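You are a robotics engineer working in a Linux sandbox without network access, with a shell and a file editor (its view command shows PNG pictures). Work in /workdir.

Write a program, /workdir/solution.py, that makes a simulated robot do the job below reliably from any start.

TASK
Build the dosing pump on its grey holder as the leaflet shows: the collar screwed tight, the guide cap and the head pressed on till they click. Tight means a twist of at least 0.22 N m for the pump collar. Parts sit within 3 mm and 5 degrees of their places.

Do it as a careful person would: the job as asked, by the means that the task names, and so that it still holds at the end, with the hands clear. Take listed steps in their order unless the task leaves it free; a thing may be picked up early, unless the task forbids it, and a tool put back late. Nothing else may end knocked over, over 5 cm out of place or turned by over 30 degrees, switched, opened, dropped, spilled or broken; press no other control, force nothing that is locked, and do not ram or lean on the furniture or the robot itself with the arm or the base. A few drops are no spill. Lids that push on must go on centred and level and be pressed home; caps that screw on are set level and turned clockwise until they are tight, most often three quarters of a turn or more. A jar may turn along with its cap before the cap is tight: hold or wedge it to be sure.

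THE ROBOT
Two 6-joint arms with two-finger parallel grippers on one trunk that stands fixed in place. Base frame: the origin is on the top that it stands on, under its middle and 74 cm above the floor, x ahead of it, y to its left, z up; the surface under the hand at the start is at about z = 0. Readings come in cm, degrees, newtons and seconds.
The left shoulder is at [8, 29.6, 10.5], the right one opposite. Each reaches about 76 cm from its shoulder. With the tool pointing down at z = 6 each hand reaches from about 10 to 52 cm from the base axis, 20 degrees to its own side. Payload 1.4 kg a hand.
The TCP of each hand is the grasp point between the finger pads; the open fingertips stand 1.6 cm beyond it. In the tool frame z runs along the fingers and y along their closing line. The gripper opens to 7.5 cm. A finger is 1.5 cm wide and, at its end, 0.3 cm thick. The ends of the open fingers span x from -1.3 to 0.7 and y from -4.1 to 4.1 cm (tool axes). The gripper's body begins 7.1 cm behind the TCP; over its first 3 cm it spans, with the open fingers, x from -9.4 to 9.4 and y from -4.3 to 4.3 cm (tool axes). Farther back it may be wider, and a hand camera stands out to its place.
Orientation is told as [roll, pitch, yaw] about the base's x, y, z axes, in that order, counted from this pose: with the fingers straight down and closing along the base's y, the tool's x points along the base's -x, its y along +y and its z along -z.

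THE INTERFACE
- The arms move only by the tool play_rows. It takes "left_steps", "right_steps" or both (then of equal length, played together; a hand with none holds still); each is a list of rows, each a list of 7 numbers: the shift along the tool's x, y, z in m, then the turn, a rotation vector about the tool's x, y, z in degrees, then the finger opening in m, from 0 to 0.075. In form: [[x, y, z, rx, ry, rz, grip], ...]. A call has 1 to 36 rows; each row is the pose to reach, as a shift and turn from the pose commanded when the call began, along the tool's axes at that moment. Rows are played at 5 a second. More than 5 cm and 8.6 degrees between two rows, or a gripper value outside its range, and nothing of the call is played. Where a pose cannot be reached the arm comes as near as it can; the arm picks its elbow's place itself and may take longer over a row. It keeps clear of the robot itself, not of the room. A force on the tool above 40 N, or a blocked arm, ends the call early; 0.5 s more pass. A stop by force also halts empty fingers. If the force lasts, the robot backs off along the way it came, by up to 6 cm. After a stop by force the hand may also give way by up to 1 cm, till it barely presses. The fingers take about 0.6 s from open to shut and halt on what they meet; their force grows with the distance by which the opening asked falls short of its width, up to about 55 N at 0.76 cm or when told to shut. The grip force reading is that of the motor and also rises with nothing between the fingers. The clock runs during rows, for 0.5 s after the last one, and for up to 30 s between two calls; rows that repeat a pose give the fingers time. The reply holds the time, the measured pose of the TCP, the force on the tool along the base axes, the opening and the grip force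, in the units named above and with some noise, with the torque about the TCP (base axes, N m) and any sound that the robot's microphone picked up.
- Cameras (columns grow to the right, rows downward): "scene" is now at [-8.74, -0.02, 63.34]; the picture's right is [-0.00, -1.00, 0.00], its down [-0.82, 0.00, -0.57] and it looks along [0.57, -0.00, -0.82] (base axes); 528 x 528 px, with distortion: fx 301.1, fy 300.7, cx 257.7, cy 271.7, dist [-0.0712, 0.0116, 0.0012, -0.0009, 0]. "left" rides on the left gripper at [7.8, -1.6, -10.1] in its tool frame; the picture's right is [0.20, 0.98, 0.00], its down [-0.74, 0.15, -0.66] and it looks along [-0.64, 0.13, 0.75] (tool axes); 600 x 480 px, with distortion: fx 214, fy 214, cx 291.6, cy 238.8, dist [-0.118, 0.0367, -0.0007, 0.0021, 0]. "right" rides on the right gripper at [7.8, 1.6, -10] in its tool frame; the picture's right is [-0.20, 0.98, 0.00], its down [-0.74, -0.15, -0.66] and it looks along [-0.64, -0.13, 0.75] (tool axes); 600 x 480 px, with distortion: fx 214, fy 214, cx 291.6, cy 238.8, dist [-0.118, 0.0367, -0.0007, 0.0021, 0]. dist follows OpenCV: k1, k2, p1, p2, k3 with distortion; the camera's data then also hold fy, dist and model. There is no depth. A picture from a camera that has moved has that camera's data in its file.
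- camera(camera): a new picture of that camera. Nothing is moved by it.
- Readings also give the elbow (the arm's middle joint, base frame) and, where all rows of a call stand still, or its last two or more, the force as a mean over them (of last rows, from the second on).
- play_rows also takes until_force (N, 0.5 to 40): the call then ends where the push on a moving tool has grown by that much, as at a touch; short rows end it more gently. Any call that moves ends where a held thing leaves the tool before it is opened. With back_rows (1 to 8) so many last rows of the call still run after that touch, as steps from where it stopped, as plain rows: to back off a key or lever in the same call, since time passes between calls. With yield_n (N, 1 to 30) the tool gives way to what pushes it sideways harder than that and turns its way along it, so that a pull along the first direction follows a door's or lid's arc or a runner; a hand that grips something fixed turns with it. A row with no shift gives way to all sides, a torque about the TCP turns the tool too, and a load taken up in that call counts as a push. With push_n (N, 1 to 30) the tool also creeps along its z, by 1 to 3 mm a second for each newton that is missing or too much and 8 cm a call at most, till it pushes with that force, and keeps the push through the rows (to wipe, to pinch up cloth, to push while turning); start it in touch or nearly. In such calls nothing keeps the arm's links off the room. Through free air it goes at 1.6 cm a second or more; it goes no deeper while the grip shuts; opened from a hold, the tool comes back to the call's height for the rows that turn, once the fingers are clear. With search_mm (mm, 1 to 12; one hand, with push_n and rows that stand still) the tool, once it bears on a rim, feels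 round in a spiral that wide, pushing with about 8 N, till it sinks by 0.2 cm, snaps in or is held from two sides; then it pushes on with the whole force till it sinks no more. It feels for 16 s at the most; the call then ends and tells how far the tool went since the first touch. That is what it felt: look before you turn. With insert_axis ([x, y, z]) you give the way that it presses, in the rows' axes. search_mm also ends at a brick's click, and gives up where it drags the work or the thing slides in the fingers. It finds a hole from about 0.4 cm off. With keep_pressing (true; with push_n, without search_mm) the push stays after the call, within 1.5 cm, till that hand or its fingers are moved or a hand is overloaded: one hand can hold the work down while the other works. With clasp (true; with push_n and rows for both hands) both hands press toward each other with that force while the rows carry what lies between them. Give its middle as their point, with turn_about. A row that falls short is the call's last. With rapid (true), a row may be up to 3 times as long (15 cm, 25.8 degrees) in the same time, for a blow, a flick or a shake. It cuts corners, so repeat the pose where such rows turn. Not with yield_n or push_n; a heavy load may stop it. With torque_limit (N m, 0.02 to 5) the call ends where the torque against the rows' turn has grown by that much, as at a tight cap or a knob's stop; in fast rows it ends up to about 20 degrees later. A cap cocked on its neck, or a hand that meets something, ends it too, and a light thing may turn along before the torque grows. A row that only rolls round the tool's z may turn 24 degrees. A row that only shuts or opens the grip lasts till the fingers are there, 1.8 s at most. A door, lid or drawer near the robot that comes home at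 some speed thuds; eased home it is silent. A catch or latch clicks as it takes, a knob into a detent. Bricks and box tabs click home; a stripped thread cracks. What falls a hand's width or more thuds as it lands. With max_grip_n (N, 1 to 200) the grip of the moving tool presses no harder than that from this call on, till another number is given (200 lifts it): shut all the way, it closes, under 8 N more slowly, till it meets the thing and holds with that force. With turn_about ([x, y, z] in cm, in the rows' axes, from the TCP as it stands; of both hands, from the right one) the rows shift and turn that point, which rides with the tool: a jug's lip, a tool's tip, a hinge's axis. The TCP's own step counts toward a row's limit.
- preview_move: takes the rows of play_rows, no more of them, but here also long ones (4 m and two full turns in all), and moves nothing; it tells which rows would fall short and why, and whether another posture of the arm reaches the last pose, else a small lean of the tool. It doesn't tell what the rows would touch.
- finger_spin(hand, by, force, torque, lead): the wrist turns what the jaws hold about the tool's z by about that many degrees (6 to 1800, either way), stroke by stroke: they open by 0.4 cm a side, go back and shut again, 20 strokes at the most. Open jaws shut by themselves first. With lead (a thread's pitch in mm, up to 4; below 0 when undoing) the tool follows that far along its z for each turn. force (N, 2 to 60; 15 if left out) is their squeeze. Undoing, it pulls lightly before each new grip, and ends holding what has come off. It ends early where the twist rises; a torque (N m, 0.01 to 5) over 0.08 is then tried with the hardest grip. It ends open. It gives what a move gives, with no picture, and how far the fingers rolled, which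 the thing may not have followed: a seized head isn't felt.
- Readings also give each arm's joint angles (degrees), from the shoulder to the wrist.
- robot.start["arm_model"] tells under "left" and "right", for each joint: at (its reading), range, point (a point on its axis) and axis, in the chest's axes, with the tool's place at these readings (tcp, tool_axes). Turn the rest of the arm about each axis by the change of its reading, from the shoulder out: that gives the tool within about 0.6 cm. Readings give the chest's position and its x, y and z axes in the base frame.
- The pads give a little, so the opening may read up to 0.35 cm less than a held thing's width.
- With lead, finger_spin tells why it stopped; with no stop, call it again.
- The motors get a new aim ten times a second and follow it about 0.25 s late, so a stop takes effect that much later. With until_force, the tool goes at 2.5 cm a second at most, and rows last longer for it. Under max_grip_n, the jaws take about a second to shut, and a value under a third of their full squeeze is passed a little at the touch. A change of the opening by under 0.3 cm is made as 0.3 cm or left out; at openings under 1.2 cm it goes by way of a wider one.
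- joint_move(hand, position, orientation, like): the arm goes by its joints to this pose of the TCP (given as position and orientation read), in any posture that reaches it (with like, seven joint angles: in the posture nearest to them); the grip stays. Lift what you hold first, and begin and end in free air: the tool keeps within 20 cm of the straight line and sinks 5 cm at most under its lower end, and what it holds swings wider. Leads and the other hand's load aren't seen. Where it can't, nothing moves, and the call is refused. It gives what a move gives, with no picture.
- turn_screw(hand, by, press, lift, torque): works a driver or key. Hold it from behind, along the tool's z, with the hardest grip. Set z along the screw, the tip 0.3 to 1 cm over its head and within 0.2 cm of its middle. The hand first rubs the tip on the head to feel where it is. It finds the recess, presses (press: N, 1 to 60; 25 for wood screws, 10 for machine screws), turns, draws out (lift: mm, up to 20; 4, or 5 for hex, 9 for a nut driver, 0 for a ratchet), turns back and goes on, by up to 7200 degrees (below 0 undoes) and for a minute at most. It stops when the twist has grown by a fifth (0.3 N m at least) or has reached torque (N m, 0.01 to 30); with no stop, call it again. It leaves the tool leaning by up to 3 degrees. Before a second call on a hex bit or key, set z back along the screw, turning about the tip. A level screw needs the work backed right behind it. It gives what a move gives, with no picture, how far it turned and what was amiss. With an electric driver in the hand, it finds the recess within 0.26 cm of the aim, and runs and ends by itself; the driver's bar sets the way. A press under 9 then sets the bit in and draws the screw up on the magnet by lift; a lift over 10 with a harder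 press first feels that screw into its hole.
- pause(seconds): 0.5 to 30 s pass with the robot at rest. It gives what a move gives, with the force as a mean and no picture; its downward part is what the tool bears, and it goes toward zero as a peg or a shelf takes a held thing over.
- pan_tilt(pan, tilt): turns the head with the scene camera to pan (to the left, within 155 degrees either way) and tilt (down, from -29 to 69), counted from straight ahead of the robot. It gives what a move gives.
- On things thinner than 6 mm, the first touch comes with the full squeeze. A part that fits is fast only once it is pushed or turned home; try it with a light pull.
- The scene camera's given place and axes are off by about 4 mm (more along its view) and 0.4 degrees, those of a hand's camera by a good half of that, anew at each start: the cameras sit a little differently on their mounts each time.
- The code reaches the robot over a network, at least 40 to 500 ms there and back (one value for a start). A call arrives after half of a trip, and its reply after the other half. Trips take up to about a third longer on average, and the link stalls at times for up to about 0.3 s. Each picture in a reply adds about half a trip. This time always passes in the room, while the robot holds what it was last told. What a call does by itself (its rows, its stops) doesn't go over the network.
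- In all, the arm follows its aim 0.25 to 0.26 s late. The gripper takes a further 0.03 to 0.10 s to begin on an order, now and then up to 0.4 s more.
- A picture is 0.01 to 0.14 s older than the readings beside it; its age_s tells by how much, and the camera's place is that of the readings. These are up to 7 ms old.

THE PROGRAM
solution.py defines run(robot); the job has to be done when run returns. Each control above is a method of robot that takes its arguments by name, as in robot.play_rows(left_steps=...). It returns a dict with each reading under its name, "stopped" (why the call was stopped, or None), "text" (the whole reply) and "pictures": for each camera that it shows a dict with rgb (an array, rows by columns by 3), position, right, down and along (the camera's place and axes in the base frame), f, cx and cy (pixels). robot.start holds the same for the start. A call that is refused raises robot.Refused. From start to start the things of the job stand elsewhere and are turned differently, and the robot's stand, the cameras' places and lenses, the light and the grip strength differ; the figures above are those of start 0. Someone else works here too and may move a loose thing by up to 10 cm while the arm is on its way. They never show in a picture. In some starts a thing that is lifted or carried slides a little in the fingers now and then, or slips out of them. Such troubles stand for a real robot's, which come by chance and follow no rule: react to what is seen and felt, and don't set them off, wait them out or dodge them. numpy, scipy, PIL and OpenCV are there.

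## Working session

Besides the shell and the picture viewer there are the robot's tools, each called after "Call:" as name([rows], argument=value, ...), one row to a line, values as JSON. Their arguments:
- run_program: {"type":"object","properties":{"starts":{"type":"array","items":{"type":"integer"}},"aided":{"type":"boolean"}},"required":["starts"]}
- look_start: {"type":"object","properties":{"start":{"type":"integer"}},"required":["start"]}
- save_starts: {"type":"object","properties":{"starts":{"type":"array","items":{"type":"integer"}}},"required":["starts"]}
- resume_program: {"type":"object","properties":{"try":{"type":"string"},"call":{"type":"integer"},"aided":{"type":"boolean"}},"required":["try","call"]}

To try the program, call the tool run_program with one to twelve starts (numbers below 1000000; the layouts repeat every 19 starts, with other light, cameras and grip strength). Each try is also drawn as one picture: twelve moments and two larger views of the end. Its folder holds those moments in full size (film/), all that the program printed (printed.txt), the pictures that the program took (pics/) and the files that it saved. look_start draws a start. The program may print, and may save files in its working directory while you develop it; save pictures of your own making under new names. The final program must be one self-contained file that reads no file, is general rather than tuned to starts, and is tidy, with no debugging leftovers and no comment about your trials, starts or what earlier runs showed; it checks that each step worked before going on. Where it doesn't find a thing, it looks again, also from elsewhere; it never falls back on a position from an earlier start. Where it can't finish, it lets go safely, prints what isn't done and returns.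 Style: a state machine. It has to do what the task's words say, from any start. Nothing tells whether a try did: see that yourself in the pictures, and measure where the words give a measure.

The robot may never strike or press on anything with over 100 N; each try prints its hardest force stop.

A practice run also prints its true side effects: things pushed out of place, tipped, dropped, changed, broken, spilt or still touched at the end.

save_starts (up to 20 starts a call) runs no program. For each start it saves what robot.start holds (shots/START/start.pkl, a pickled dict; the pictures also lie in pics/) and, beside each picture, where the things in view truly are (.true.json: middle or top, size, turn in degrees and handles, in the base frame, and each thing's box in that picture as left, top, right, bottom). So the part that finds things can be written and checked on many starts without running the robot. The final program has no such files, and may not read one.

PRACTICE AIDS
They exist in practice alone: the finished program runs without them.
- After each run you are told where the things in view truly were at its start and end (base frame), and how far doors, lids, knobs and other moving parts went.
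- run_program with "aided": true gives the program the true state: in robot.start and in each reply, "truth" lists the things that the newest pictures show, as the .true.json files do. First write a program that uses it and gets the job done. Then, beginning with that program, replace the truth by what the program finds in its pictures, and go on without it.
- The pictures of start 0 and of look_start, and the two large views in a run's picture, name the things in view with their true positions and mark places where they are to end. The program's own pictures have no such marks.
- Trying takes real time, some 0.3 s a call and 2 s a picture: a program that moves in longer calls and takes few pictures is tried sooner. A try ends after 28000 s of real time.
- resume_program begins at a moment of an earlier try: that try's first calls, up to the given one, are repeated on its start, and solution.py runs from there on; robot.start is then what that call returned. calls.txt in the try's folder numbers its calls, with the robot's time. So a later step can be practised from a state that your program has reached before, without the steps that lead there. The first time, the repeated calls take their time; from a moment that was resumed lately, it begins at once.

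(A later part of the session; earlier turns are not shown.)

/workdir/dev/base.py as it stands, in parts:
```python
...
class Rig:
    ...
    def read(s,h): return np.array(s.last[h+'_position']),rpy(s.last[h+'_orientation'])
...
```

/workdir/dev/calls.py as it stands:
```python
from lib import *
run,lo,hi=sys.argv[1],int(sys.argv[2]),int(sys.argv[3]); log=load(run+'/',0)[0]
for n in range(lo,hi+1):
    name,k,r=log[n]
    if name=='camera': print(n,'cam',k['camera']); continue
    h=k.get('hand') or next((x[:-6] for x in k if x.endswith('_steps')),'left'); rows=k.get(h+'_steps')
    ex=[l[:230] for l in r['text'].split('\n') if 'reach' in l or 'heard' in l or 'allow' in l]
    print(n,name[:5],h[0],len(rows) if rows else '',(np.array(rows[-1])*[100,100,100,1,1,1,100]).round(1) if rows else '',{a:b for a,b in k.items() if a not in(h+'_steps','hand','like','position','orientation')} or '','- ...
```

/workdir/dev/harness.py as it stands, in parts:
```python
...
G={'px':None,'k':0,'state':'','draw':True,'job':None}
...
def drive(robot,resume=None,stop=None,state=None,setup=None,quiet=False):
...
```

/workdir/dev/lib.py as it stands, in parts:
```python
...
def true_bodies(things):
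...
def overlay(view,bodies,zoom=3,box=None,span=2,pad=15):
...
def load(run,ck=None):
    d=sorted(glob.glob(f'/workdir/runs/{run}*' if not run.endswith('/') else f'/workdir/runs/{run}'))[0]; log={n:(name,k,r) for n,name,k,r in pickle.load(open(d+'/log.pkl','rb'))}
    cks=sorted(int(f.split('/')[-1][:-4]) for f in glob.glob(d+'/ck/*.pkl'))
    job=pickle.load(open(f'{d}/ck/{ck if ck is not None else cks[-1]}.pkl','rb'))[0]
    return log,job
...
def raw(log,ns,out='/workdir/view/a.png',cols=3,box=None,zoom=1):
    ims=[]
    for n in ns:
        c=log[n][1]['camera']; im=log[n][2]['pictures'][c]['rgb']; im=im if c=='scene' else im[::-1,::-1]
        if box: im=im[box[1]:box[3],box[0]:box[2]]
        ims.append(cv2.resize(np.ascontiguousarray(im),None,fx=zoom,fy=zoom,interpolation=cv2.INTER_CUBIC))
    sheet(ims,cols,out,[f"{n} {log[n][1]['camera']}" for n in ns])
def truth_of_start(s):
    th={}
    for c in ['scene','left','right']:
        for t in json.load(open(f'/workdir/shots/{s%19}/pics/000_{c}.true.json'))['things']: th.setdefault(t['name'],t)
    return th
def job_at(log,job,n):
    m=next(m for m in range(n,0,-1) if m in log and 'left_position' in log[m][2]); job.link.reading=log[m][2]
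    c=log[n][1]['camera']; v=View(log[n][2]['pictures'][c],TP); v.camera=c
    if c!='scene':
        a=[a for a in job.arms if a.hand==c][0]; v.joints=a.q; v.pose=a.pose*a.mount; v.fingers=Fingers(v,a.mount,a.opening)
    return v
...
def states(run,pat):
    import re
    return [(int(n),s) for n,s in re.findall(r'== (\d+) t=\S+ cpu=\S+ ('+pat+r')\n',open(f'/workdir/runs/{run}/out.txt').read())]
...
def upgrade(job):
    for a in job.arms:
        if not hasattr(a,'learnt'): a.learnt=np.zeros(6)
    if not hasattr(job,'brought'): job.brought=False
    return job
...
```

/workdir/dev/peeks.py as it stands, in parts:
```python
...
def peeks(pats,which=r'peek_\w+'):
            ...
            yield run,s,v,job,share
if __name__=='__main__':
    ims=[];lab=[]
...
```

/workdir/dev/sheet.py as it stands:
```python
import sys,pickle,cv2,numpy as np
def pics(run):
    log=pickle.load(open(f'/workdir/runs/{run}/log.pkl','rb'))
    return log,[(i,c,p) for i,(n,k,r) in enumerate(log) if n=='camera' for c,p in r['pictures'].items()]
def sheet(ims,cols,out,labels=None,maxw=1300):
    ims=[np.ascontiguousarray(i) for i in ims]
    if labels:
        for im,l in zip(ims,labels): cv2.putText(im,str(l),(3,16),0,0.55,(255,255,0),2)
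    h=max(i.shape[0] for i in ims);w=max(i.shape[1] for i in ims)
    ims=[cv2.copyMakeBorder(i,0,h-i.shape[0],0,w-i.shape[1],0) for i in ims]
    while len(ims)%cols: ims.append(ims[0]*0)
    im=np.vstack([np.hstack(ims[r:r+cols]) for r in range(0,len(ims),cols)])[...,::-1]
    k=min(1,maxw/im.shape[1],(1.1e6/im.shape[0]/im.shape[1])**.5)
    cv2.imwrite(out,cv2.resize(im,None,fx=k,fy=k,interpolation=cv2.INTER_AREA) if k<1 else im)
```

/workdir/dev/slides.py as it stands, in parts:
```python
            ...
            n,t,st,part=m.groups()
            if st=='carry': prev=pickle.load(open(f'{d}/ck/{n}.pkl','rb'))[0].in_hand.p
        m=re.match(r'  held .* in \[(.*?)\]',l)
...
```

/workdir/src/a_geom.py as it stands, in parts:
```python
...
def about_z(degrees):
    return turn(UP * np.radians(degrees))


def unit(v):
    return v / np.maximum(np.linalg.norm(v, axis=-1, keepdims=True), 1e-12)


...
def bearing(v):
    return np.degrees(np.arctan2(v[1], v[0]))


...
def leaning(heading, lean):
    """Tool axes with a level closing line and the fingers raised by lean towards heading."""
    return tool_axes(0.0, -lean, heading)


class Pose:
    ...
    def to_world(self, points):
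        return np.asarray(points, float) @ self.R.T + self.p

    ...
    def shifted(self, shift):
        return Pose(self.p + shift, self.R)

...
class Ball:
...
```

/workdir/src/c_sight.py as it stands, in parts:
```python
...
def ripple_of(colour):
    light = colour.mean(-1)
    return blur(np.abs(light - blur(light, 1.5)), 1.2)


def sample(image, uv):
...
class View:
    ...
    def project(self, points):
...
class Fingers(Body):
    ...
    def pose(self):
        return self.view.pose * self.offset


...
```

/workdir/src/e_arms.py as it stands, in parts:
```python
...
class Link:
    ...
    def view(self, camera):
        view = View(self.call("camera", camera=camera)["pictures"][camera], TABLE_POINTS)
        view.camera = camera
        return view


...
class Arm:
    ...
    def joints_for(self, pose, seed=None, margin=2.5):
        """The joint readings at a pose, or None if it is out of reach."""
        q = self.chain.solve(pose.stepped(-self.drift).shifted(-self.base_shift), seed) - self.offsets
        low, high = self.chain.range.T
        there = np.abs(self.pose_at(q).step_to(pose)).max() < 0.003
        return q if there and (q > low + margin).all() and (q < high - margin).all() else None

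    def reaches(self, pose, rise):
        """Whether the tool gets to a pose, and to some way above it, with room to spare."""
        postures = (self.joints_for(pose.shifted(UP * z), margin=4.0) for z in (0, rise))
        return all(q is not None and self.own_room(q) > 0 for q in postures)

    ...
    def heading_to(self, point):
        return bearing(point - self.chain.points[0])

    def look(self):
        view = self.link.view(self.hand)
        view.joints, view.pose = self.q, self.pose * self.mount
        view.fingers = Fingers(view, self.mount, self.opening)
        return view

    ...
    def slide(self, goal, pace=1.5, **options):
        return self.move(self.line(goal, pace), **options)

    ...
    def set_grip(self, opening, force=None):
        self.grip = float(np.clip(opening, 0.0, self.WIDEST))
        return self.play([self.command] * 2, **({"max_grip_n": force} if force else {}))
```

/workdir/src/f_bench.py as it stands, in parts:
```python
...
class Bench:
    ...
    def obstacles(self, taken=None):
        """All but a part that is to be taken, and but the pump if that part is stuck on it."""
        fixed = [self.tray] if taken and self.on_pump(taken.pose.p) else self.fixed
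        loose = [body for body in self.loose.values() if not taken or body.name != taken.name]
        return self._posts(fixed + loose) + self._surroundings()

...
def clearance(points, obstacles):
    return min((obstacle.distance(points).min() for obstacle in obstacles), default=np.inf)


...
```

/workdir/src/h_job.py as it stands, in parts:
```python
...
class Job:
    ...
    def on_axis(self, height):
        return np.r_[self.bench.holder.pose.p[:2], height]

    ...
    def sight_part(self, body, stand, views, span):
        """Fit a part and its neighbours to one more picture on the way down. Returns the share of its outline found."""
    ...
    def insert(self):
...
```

View /workdir/view/a.png

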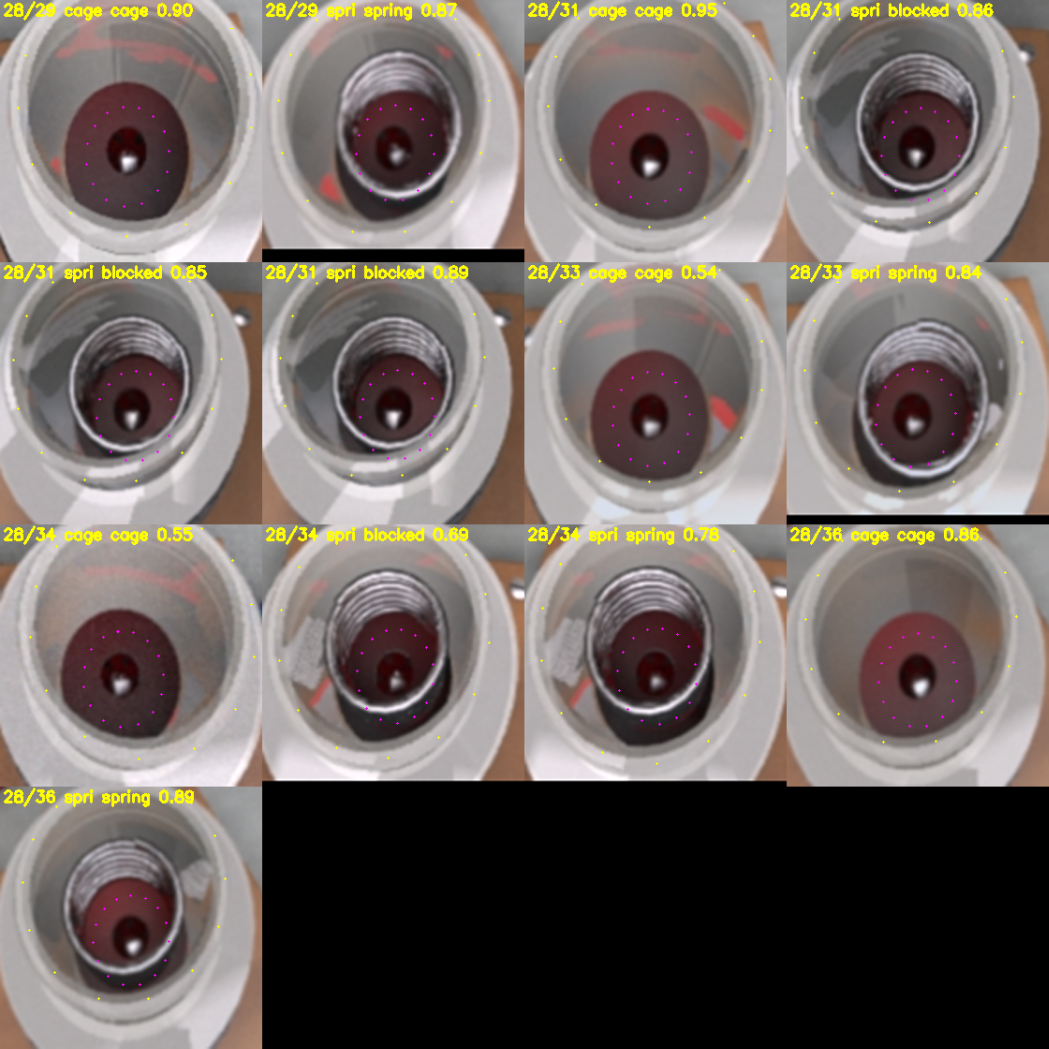

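```bash
cd /workdir/dev; cat > t34.py <<'EOF'
from peeks import *
def stats(view,axis):
    def circles(height, radii,img=None):
        angle = np.linspace(0, 2 * np.pi, 72, endpoint=False)
        around = np.reshape(radii, (-1, 1, 1)) * np.c_[np.cos(angle), np.sin(angle), 0 * angle]
        return sample(view.colour if img is None else img, view.project(axis + height * UP + around))
    red=lambda c:np.mean(c[..., 0] - c[..., 1] > 0.17 * c.mean(-1))
    rim = circles(MOUTH, 1.69); white=np.median(rim)
    across = circles(7.6, np.arange(0.85, 1.56, 0.05)).mean(-1) / white
    valleys = np.maximum(np.minimum.accumulate(across), np.minimum.accumulate(across[::-1])[::-1])
    rr=circles(MOUTH,[1.69,1.8,2.0],view.ripple)/white
    return f"red {red(circles(4.6,1.0)):.2f} {red(circles(4.6,[.55,.65,.75])):.2f} coils {np.median((across - valleys).max(0)):.2f} ball {np.median(circles(3.5, 0.55))/white:.2f} rimred {red(rim):.2f} rip {np.percentile(rr,85):.3f} dark {np.mean(rim.mean(-1)<.6*white):.2f}"
R={}
for run,s,v,job,share in peeks(['027','028']): R.setdefault(s,[]).append(f'{run[1:3]}/{run[9:]} '+stats(v,job.on_axis(0)))
ims=[];lab=[]
for run in ('026_start20','026_start21','026_start28'):
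    for n,part in states(run,'find_ball|done_spring|find_piston'):
        job=pickle.load(open(f'/workdir/runs/{run}/ck/{n}.pkl','rb'))[0]
        if not hasattr(job,'peeked'): continue
        v=job.peeked[0]; v.ripple=ripple_of(v.colour); R.setdefault(part,[]).append(run+' '+stats(v,job.on_axis(0)))
        if run[-2:]=='20' and part=='done_spring': sheet([np.clip(v.colour*150,0,255).astype(np.uint8)[::-1,::-1]],1,'/workdir/view/a.png')
for s in R:
    if s!='find_piston': print(s,*R[s],sep='\n  ')
EOF
python t34.py
```

```text
peek_ball
  27/23 red 0.00 0.00 coils 0.01 ball 0.20 rimred 0.00 rip 0.050 dark 0.00
  27/30 red 0.00 0.00 coils 0.00 ball 0.20 rimred 0.00 rip 0.037 dark 0.00
  27/35 red 0.00 0.00 coils 0.01 ball 0.14 rimred 0.00 rip 0.049 dark 0.00
  27/37 red 0.00 0.00 coils 0.01 ball 0.15 rimred 0.00 rip 0.036 dark 0.00
  27/45 red 0.00 0.00 coils 0.00 ball 0.22 rimred 0.00 rip 0.044 dark 0.00
  27/46 red 0.00 0.00 coils 0.01 ball 0.18 rimred 0.00 rip 0.046 dark 0.00
  28/29 red 0.00 0.00 coils 0.01 ball 0.21 rimred 0.00 rip 0.042 dark 0.00
  28/31 red 0.00 0.00 coils 0.00 ball 0.19 rimred 0.01 rip 0.036 dark 0.00
  28/33 red 0.00 0.00 coils 0.00 ball 0.24 rimred 0.00 rip 0.038 dark 0.00
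  28/34 red 0.00 0.00 coils 0.02 ball 0.21 rimred 0.00 rip 0.044 dark 0.03
  28/36 red 0.00 0.00 coils 0.01 ball 0.21 rimred 0.00 rip 0.034 dark 0.00
peek_cage
  27/23 red 0.79 0.73 coils 0.01 ball 0.38 rimred 0.00 rip 0.051 dark 0.00
  27/30 red 0.69 0.95 coils 0.03 ball 0.22 rimred 0.00 rip 0.033 dark 0.00
  27/35 red 1.00 1.00 coils 0.02 ball 0.21 rimred 0.00 rip 0.046 dark 0.00
  27/37 red 0.81 0.78 coils 0.01 ball 0.35 rimred 0.00 rip 0.042 dark 0.00
  27/45 red 1.00 1.00 coils 0.01 ball 0.25 rimred 0.00 rip 0.044 dark 0.00
  27/46 red 0.99 1.00 coils 0.02 ball 0.20 rimred 0.00 rip 0.048 dark 0.00
  28/29 red 0.99 1.00 coils 0.03 ball 0.27 rimred 0.00 rip 0.040 dark 0.00
  28/31 red 0.99 1.00 coils 0.03 ball 0.36 rimred 0.03 rip 0.037 dark 0.00
  28/33 red 1.00 1.00 coils 0.02 ball 0.31 rimred 0.00 rip 0.039 dark 0.07
  28/34 red 1.00 1.00 coils 0.02 ball 0.23 rimred 0.00 rip 0.038 dark 0.00
  28/36 red 1.00 1.00 coils 0.02 ball 0.37 rimred 0.00 rip 0.032 dark 0.00
peek_spring
  27/23 red 1.00 0.99 coils 0.53 ball 0.31 rimred 0.00 rip 0.052 dark 0.00
  27/30 red 0.62 0.87 coils 0.19 ball 0.20 rimred 0.00 rip 0.033 dark 0.00
  27/35 red 0.64 0.96 coils 0.40 ball 0.10 rimred 0.00 rip 0.053 dark 0.00
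  27/37 red 1.00 1.00 coils 0.37 ball 0.26 rimred 0.00 rip 0.045 dark 0.00
  27/45 red 0.64 0.95 coils 0.30 ball 0.14 rimred 0.00 rip 0.042 dark 0.00
  27/46 red 0.64 0.97 coils 0.47 ball 0.18 rimred 0.00 rip 0.051 dark 0.00
  28/29 red 0.65 0.98 coils 0.34 ball 0.18 rimred 0.00 rip 0.035 dark 0.00
  28/31 red 0.60 0.90 coils 0.51 ball 0.31 rimred 0.00 rip 0.056 dark 0.00
  28/31 red 0.58 0.85 coils 0.50 ball 0.34 rimred 0.00 rip 0.057 dark 0.00
  28/33 red 0.81 1.00 coils 0.36 ball 0.27 rimred 0.00 rip 0.037 dark 0.00
  28/34 red 0.57 0.83 coils 0.40 ball 0.20 rimred 0.00 rip 0.043 dark 0.00
  28/34 red 0.61 0.84 coils 0.41 ball 0.18 rimred 0.00 rip 0.041 dark 0.00
  28/36 red 0.68 0.82 coils 0.33 ball 0.26 rimred 0.00 rip 0.032 dark 0.00
find_ball
  026_start20 red 0.00 0.00 coils 0.00 ball 1.02 rimred 0.00 rip 0.035 dark 0.00
  026_start21 red 0.00 0.02 coils 0.01 ball 1.15 rimred 0.00 rip 0.053 dark 0.00
  026_start28 red 0.00 0.00 coils 0.01 ball 1.15 rimred 0.00 rip 0.055 dark 0.00
done_spring
  026_start20 red 0.11 0.34 coils 0.38 ball 0.57 rimred 0.00 rip 0.095 dark 0.12
  026_start21 red 0.68 1.00 coils 0.49 ball 0.30 rimred 0.00 rip 0.052 dark 0.00
  026_start28 red 0.75 1.00 coils 0.35 ball 0.18 rimred 0.00 rip 0.050 dark 0.00
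```

View /workdir/view/a.png

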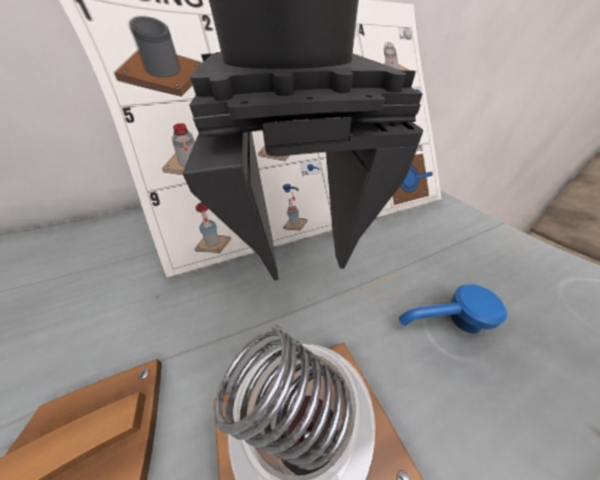

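```bash
cd /workdir/dev; python - <<'EOF'
from lib import *
job=upgrade(pickle.load(open('/workdir/runs/028_start34/ck/261.pkl','rb'))[0]); axis=job.on_axis(0)
for arm in (job.arm,job.watcher):
  print(arm.hand,arm.drift,arm.offsets, arm.chain.range.tolist())
  for d in (arm.drift,np.zeros(6)):
    arm.drift=d; o=[]
    for lean,swing in itertools.product((10, 13, 16, 20), (0, 30, -30, 60, -60)):
        heading = arm.heading_to(axis) + swing
        eye = axis + about_z(heading) @ [-0.9 - 0.11 * lean, 0, 17.5]
        goal = Pose(eye, leaning(heading, lean)) * Pose(-arm.mount.p)
        if arm.reaches(goal,0): o.append((lean,swing,round(clearance(goal.to_world(OPEN_HAND), job.bench.obstacles()),1),arm.joints_for(goal).round().tolist()))
    print(*o[:4],sep='\n'); print()
log,job=load('028_start22/',121); ims=[]
raw(log,[122,126,128,135],cols=2,box=(180,130,440,330),zoom=2.2)
EOF
python calls.py 028_start22 125 131 | cut -c1-200
```

```text
right [-0.    0.02  0.11 -0.02  0.   -0.  ] [0.48 0.13 0.42 1.08 0.61 0.85] [[-148.0, 173.0], [-88.0, 118.0], [2.0, 175.0], [-88.0, 88.0], [2.0, 178.0], [-118.0, 118.0]]
(10, 0, np.float64(4.3), [46.0, 55.0, 31.0, 82.0, 88.0, -3.0])
(10, 30, np.float64(4.3), [52.0, 53.0, 34.0, 81.0, 84.0, -27.0])
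(10, -30, np.float64(4.3), [41.0, 47.0, 45.0, 76.0, 93.0, 22.0])
(10, 60, np.float64(4.2), [57.0, 44.0, 50.0, 77.0, 81.0, -52.0])

(10, -30, np.float64(4.3), [41.0, 48.0, 42.0, 79.0, 93.0, 22.0])
(10, 60, np.float64(4.2), [57.0, 46.0, 47.0, 79.0, 82.0, -52.0])
(10, -60, np.float64(4.2), [37.0, 38.0, 60.0, 74.0, 97.0, 48.0])
(13, 0, np.float64(4.2), [46.0, 51.0, 37.0, 78.0, 89.0, -3.0])

left [ 0.03  0.12 -0.1  -0.01 -0.01 -0.  ] [ 0.03 -0.41  0.83  1.15  0.87  1.29] [[-148.0, 173.0], [-88.0, 118.0], [2.0, 175.0], [-88.0, 88.0], [2.0, 178.0], [-118.0, 118.0]]
(10, 30, np.float64(4.2), [41.0, 49.0, 41.0, 80.0, 93.0, 22.0])
(10, 60, np.float64(4.1), [37.0, 38.0, 60.0, 75.0, 97.0, 48.0])
(10, -60, np.float64(4.3), [56.0, 48.0, 43.0, 82.0, 81.0, -52.0])
(13, 0, np.float64(4.3), [46.0, 51.0, 35.0, 79.0, 89.0, -3.0])

(10, 30, np.float64(4.2), [41.0, 47.0, 44.0, 78.0, 93.0, 21.0])
(10, 60, np.float64(4.1), [37.0, 37.0, 61.0, 73.0, 97.0, 47.0])
(10, -60, np.float64(4.3), [56.0, 46.0, 46.0, 80.0, 81.0, -53.0])
(13, 0, np.float64(4.3), [46.0, 50.0, 39.0, 77.0, 89.0, -3.0])

125 play_ l 5 [ 1.  -0.   1.1  0.2  0.2 -0.3  3.8]  -> [32.62, 23.36, 2.61] [-2.3, -40.6, 34.4] q [ 27.2 -10.7 141.8  24.4 123.6  53.3] o 3.78 F [0.4, 1.0, 2.0]  left joints allow a turn about the too
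126 cam left
127 play_ l 4 [ 0.4  0.3  0.6 -0.2  0.1  0.6  3.8]  -> [32.67, 23.51, 1.99] [-2.5, -40.7, 34.8] q [ 26.9  -9.9 143.   22.3 123.6  53.2] o 3.78 F [0.1, -1.0, 2.5]  left joints allow a turn about the to
128 cam left
129 play_ l 2 [0. 0. 0. 0. 0. 0. 0.] {'max_grip_n': 15} -> [32.66, 23.53, 1.97] [-2.4, -40.7, 34.8] q [ 26.9  -9.9 143.   22.3 123.6  53.2] o 0.0 F [0.4, -1.5, 1.3]  left joints allow a turn about the
130 play_ l 2 [0.  0.  0.  0.  0.  0.  3.8]  -> [32.65, 23.54, 1.95] [-2.4, -40.7, 34.7] q [ 26.9  -9.9 143.1  22.2 123.6  53.2] o 3.81 F [-0.1, 0.2, 2.0]  left joints allow a turn about the tool's z 
131 play_ l 6 [-3.6 -0.5 -4.   1.  -0.6 -0.8  3.8]  -> [32.68, 23.54, 5.95] [-2.6, -40.8, 34.9] q [ 26.8 -14.4 136.5  33.  123.6  53.1] o 3.81 F [-0.3, -1.0, -3.0]  left joints allow a turn about the 
```

View /workdir/view/a.png

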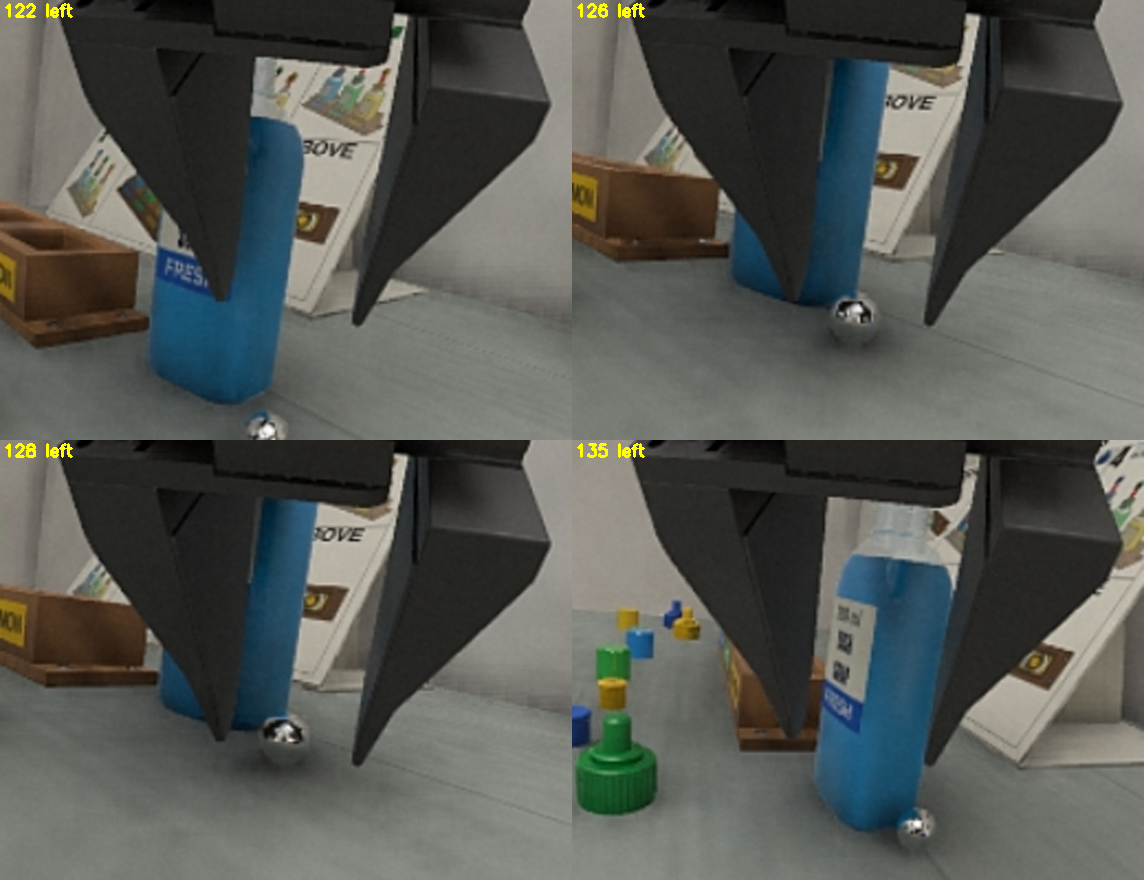

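```bash
cd /workdir/dev; cat > t35.py <<'EOF'
from lib import *
import re
rows={}
for d in sorted(glob.glob('/workdir/runs/02[678]*')):
    run=d.split('/')[-1]; s=int(run[9:]); T=true_bodies(truth_of_start(s).values()); txt=open(d+'/out.txt').read()
    for m in re.finditer(r'== (\d+) t=\S+ cpu=\S+ pick_(\w+)\n((?:[^=].*\n)*)',txt):
        P=re.findall(r'part \[(.*?)\]',m.group(3))
        if len(P)<4: continue
        job=pickle.load(open(f'{d}/ck/{m.group(1)}.pkl','rb'))[0]; h=job.bench.holder.pose.p; off=h-np.array([28 if h[0]<30.5 else 33,-5 if h[1]<-2.5 else 0,0]); n=m.group(2)
        t=T[n].pose.p+off; R=about_z(job.grasp.heading); e0=(job.bench.loose[n].pose.p-t); e=(np.array(P[-1].split(),float)-t)
        if np.linalg.norm(e[:2])<2.5: rows.setdefault(n,[]).append(f"{s}:L{job.grasp.lean} {(e0@R)[0]:.1f},{(e0@R)[1]:.1f}>{(e@R)[0]:.1f},{(e@R)[1]:.1f}")
for n in ('ball','spring','cage','barrel'): print(n,' | '.join(rows[n]))
EOF
python t35.py
```

```text
ball 20:L22 0.1,-0.6>-0.7,0.0 | 21:L7 0.1,0.0>-0.4,0.2 | 22:L42 -0.4,0.1>-2.1,-0.3 | 22:L37 -0.3,0.2>-0.8,0.1 | 28:L22 0.1,0.1>0.0,-0.0 | 23:L17 -0.0,-0.4>-0.4,0.1 | 30:L22 -0.4,0.5>-0.1,-0.1 | 35:L22 -0.3,0.1>-0.2,0.1 | 37:L22 -0.3,-0.2>-0.0,0.1 | 45:L22 -0.4,-0.4>-0.4,-0.2 | 46:L22 -0.2,0.1>-0.1,0.1 | 22:L42 -0.4,0.1>-0.8,0.3 | 29:L22 0.1,0.2>0.1,0.2 | 31:L22 0.0,0.1>-0.1,0.0 | 33:L17 -0.2,0.0>-0.3,0.1 | 34:L22 -0.3,-0.2>-0.3,-0.0 | 36:L22 -0.1,0.3>0.2,0.4
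spring 20:L22 -0.3,-0.1>1.1,-0.1 | 21:L22 0.4,0.2>0.2,-0.0 | 28:L22 -0.1,-0.2>0.3,-0.0 | 23:L22 0.2,0.4>0.0,-0.1 | 30:L22 -1.0,-1.7>-0.0,-0.1 | 35:L22 -0.1,-0.1>0.0,-0.1 | 37:L22 0.7,-1.0>-0.2,0.1 | 45:L22 -0.0,-0.0>0.2,-0.0 | 46:L22 0.2,-0.5>-0.1,-0.1 | 31:L22 -0.3,0.1>0.1,0.0 | 33:L22 0.3,0.5>0.0,0.3 | 34:L22 0.3,0.1>0.0,0.0 | 36:L22 0.4,-0.3>-0.1,0.1
cage 20:L22 -0.0,-0.1>0.1,0.2 | 21:L22 -0.0,0.3>-0.1,-0.0 | 28:L22 0.1,-0.2>0.1,-0.0 | 23:L22 -0.1,0.4>-0.1,0.3 | 30:L17 0.3,-0.2>-0.1,-0.1 | 35:L22 0.2,-0.0>-0.1,0.1 | 37:L22 -0.3,-0.2>-0.4,-0.2 | 45:L22 0.1,-0.0>-0.2,-0.1 | 46:L22 0.1,0.2>-0.1,0.2 | 29:L22 0.1,0.3>0.1,0.2 | 31:L22 0.1,-0.1>-0.0,0.1 | 33:L32 0.2,0.5>0.1,0.4 | 34:L22 -0.3,-0.1>-0.1,0.3 | 36:L22 -0.0,0.1>0.0,-0.1
barrel 20:L22 0.1,-0.3>-0.0,-0.0 | 21:L22 0.1,-0.2>0.0,-0.1 | 22:L42 0.3,0.2>0.2,0.2 | 28:L22 -0.1,-0.2>0.0,0.0 | 23:L22 -0.3,-0.3>-0.1,-0.0 | 30:L27 0.3,0.1>-0.0,0.1 | 35:L22 0.1,0.4>0.1,0.2 | 37:L22 0.3,0.4>0.2,0.3 | 41:L42 0.4,-0.4>0.3,0.0 | 45:L22 0.2,0.6>0.0,0.1 | 46:L17 -0.3,-0.1>-0.1,-0.0 | 22:L42 0.2,-0.0>0.3,0.3 | 29:L22 -0.1,0.1>0.2,0.1 | 31:L22 -0.4,-0.3>-0.0,-0.1 | 33:L22 -0.3,-0.1>-0.0,-0.1 | 34:L22 0.5,0.4>-0.3,-0.1 | 36:L22 -0.2,-0.0>0.1,-0.1
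```

```bash
cd /workdir/dev; cat t31.py; cat > t36.py <<'EOF'
from lib import *
import lib,re
part=sys.argv[1]; cases=[]
for d in sorted(glob.glob('/workdir/runs/02[678]*')):
    run=d.split('/')[-1]; s=int(run[9:]); T=true_bodies(truth_of_start(s).values()); txt=open(d+'/out.txt').read(); log=None
    for m in re.finditer(r'== (\d+) t=\S+ cpu=\S+ pick_'+part+r'\n((?:[^=].*\n)*)',txt):
        if len(re.findall(r'part \[(.*?)\]',m.group(2)))<4: continue
        log=log or load(run+'/',0)[0]; n=int(m.group(1)); job=upgrade(pickle.load(open(f'{d}/ck/{n}.pkl','rb'))[0])
        h=job.bench.holder.pose.p; t=T[part].pose.p+h-np.array([28 if h[0]<30.5 else 33,-5 if h[1]<-2.5 else 0,0])
        if np.linalg.norm((job.bench.loose[part].pose.p-t)[:2])>2.5: continue
        cams=[k for k in range(n+1,n+30) if k in log and log[k][0]=='camera'][:4]
        cases.append((run,pickle.dumps(job),{k:log[k] for k in range(n-3,cams[-1]+1)},cams,t)); break
def evaluate(label,show=False):
    E=[];ims=[];lab=[]
    for run,pj,log,cams,t in cases:
        job=pickle.loads(pj); body=job.bench.loose[part]; body.solids=SHAPES[part]; stand=body.pose; views=[]; sh=[]
        for k in cams:
            job.arm.look=lambda:job_at(log,job,k); sh.append(job.sight_part(body,stand,views,24 if k!=cams[-1] else 4))
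        E.append(np.r_[((body.pose.p-t)@about_z(job.grasp.heading))[:2],min(sh[:3]),job.grasp.lean])
        if show: v=views[-1]; c=v.project(body.pose.p+UP*.8).astype(int); ims.append(overlay(v,[body],4,np.r_[c-24,c+24])); lab.append(f'{run[9:]} {E[-1][0]:.1f}')
    E=np.array(E); print(label,'along',E[:,0].round(1),'\n   mean',E[:,:2].mean(0),'sd',E[:,:2].std(0),'minshare',E[:,2].min().round(2))
    if show: print('lean',E[:,3]); sheet(ims,6,'/workdir/view/a.png',lab)
if __name__=='__main__':
    evaluate('now')
    E0=Ball.edges
    for r,hh,cut,swell in ((.8,.8,.5,.3),(.76,.8,.5,.3),(.76,.8,.1,.3),(.76,.8,-.3,.5),(.7,.9,.2,.3)):
        def edges(self,eye,sp):
            p,t=E0(self,eye,sp); e=unit(eye); up=unit(UP-e*e[2]); k=p@up>cut*self.radius; return p[k],t[k]
        Ball.edges=edges; SHAPES['ball'][:]=[Ball('steel',r,hh)]; SWELL['ball']=swell
        evaluate(str((r,hh,cut,swell)),show=(r,cut)==(.76,.1))
EOF
OMP_NUM_THREADS=1 python t36.py ball
```

```text
from lib import *
ims=[];lab=[]
part=sys.argv[1]
for run in sorted(glob.glob('/workdir/runs/02[5-9]*')):
    run=run.split('/')[-1]; S=states(run,'pick_'+part)[:1]
    if not S: continue
    log=load(run+'/',0)[0]
    for n,s in S:
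        job=replay(run,n,log); body=job.bench.loose[part]; stand=body.pose; views=[]; body.solids=SHAPES[part]
        for a in job.arms: a.learnt=np.zeros(6)
        sh=job.sight_part(body,stand,views,24); v=views[0]
        o=Outline(v,[body]); r=o.roughening(v,o.uv[:,None])
        c=v.project(body.pose.p+1.3*UP).astype(int); box=np.r_[c-36,c+36]
        far=[]
        for d in itertools.product((-5,5),(-5,5)):
            b=Body(part,body.pose.shifted([*d,0])); o=Outline(v,[b])
            if len(o.uv)>5: s_=o.best_shift(v,24); far.append((o.roughening(v,o.uv[:,None]+s_)>.25).mean())
        ims+=[overlay(v,[body],2.7,box)]; lab+=[f'{run[1:3]}/{run[9:]} {sh:.2f} {(r>.25).mean():.2f} {max(far):.2f}']
sheet(ims,6,'/workdir/view/a.png',lab)
now along [-0.1  0.  -0.1 -0.1 -0.4 -0.1 -0.2 -0.  -0.4 -0.1 -0.8  0.1 -0.1 -0.3 -0.3  0.2] 
   mean [-0.18  0.07] sd [0.23 0.15] minshare 0.46
(0.8, 0.8, 0.5, 0.3) along [-0.3 -0.  -0.5 -0.  -0.5 -0.1 -0.2 -0.4 -0.4 -0.2 -0.8 -0.  -0.1 -0.3 -0.2  0. ] 
   mean [-0.26  0.12] sd [0.22 0.17] minshare 0.49
(0.76, 0.8, 0.5, 0.3) along [-0.2  0.  -0.2  0.1 -0.4 -0.1 -0.1  0.  -0.3 -0.1 -0.8  0.  -0.1 -0.3 -0.1  0.1] 
   mean [-0.16  0.1 ] sd [0.22 0.14] minshare 0.49
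(0.76, 0.8, 0.1, 0.3) along [-0.5  0.  -0.1  0.1 -0.4 -0.1 -0.1  0.1 -0.3 -0.1 -0.3  0.  -0.1 -0.3 -0.1  0.1] 
   mean [-0.13  0.06] sd [0.17 0.13] minshare 0.52
lean [22.  7. 42. 22. 17. 22. 22. 22. 22. 22. 42. 22. 22. 17. 22. 22.]
(0.76, 0.8, -0.3, 0.5) along [-0.5  0.   0.1  0.1 -0.4 -0.1 -0.1  0.1 -0.3 -0.1 -0.6  0.  -0.  -0.3 -0.1  0.1] 
   mean [-0.12  0.08] sd [0.2  0.13] minshare 0.42
(0.7, 0.9, 0.2, 0.3) along [-0.5  0.  -0.1  0.  -0.4 -0.1 -0.1  0.  -0.4 -0.1 -0.7 -0.  -0.1 -0.3 -0.2 -0. ] 
   mean [-0.19  0.07] sd [0.2  0.13] minshare 0.6
```

View /workdir/view/a.png

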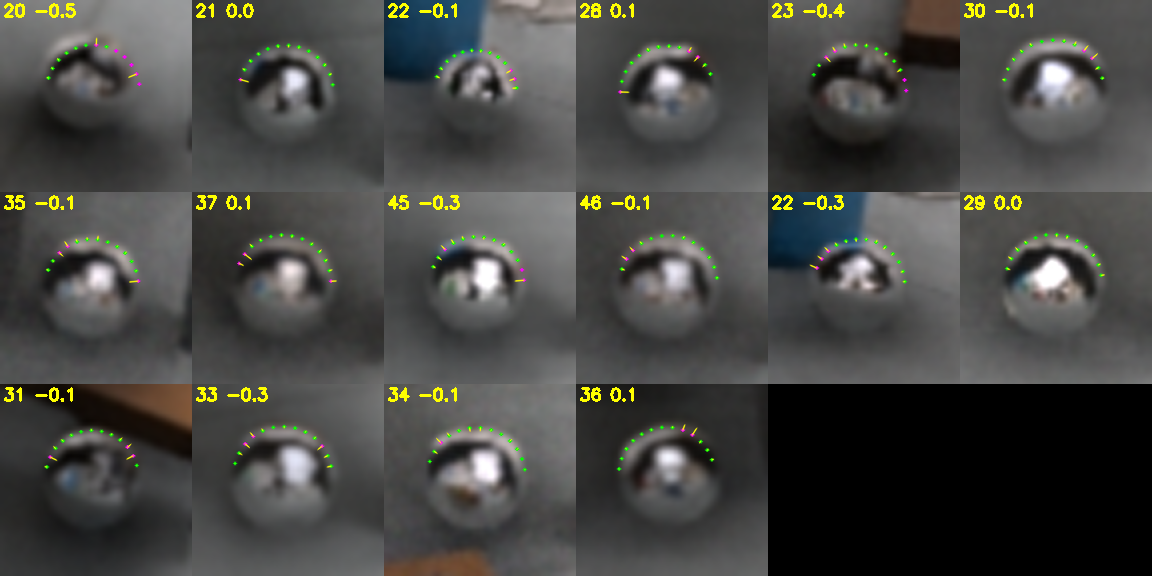

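```bash
cd /workdir; cat > solution.py <<'EOF'
import sys
sys.path.insert(0,'/workdir/dev')
from harness import *
def run(robot):
    G['draw']=False
    job=drive(robot,resume=('028_start45',55),stop=lambda j,n:True); px=G['px']; arm=job.arm; step=job.step
    def ring():
        v=arm.look(); t=px.truth['gasket']; return np.round(np.array(t['centre'])-[28,-5,8.2],1)
    h0=bearing(-arm.pose.R[:,0])
    foot=Pose(job.on_axis(8.0))
    def at(h,dz=0): return job.grasp._replace(heading=h).pose(step,foot).shifted(UP*dz)
    out=[]
    for k in range(40):
        h=h0+[1,-1][k>=20]*2.3*(k%20)
        if k: arm.slide(at(h),.5); arm.set_grip(0,12)
        arm.set_grip(1.9); a=ring(); arm.slide(at(h,-.7),.5); arm.set_grip(0,8); o=arm.opening; arm.set_grip(1.9); b=ring()
        na,nb=np.linalg.norm(a[:2]),np.linalg.norm(b[:2]); out.append(f'{na:.1f}>{nb:.1f}')
        if max(na,nb)>.3: print(k,a,b,o)
        if np.linalg.norm(b)>1: print('lost'); break
    print(*out)
EOF
```

```text
(no output)
```

Call:
resume_program(try="028_start45", call=55, aided=true)

```text
start 45: the program ran to its end; ended at 530 s after 318 calls; force stops 0; side effects: none; picture: runs/030_start45/film.png
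truly, at the start (base frame, cm): gasket middle [34.1, 7.5, 1.9], turned -89.0 degrees; pump barrel middle [10.6, -1.0, 4.2], turned 103.0 degrees; valve ball middle [27.7, 23.5, 0.8], turned -18.0 degrees; ball cage middle [31.9, 17.0, 0.9], turned 91.0 degrees; pump spring middle [34.8, -26.7, 1.5], turned -138.0 degrees; piston middle [42.0, 13.3, 3.8], turned -19.0 degrees; pump collar middle [14.9, -11.0, 1.1], turned 7.0 degrees; guide cap middle [23.3, -17.5, 1.0], turned 148.0 degrees; pump head middle [39.4, -11.4, 1.5], turned 170.0 degrees; blue dish soap bottle middle [36.0, 30.0, 6.9], turned -83.0 degrees; green screw cap middle [25.5, 31.0, 1.8], turned -90.0 degrees; blue nozzle middle [22.5, 37.0, 0.9], turned -90.0 degrees; yellow nozzle middle [23.5, 43.0, 0.9], turned -90.0 degrees; leaflet middle [56.9, -9.0, 13.3], turned -90.0 degrees; green dust cover middle [22.5, 50.0, 1.3], turned -90.0 degrees; leaflet middle [56.9, 54.0, 13.3], turned -90.0 degrees
truly, at the end (base frame, cm): gasket middle [28.0, -5.1, 8.2], turned -102.0 degrees; pump barrel middle [10.6, -1.0, 4.2], turned 103.0 degrees; valve ball middle [27.7, 23.5, 0.8], turned -18.0 degrees; ball cage middle [31.9, 17.0, 0.9], turned 91.0 degrees; pump spring middle [34.8, -26.7, 1.5], turned -138.0 degrees; piston middle [42.0, 13.3, 3.8], turned -19.0 degrees; pump collar middle [14.9, -11.0, 1.1], turned 7.0 degrees; guide cap middle [23.3, -17.5, 1.0], turned 148.0 degrees; pump head middle [39.4, -11.4, 1.5], turned 170.0 degrees; leaflet middle [56.9, -9.0, 13.3], turned -90.0 degrees; blue dish soap bottle middle [36.0, 30.0, 6.9], turned -83.0 degrees; green screw cap middle [25.5, 31.0, 1.8], turned -90.0 degrees; blue nozzle middle [22.5, 37.0, 0.9], turned -90.0 degrees
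== 55 t=99.4 cpu=0 let_go_gasket
0 [-0.6 -0.3  0.1] [0.1 0.  0. ] 0.69
20 [ 0.3 -0.1  0. ] [0.1 0.  0. ] 0.78
38 [-0.6 -0.1  0. ] [ 0.  -0.2  0. ] 0.81
0.7>0.1 0.1>0.0 0.1>0.1 0.1>0.1 0.0>0.1 0.1>0.1 0.0>0.1 0.1>0.0 0.1>0.2 0.1>0.1 0.1>0.1 0.2>0.0 0.1>0.0 0.1>0.0 0.0>0.0 0.1>0.1 0.1>0.1 0.1>0.1 0.0>0.1 0.0>0.1 0.3>0.1 0.2>0.1 0.1>0.1 0.1>0.1 0.1>0.1 0.1>0.1 0.2>0.1 0.2>0.1 0.2>0.1 0.2>0.0 0.1>0.1 0.2>0.1 0.1>0.1 0.1>0.1 0.2>0.1 0.2>0.2 0.2>0.1 0.1>0.0 0.6>0.2 0.2>0.1
```

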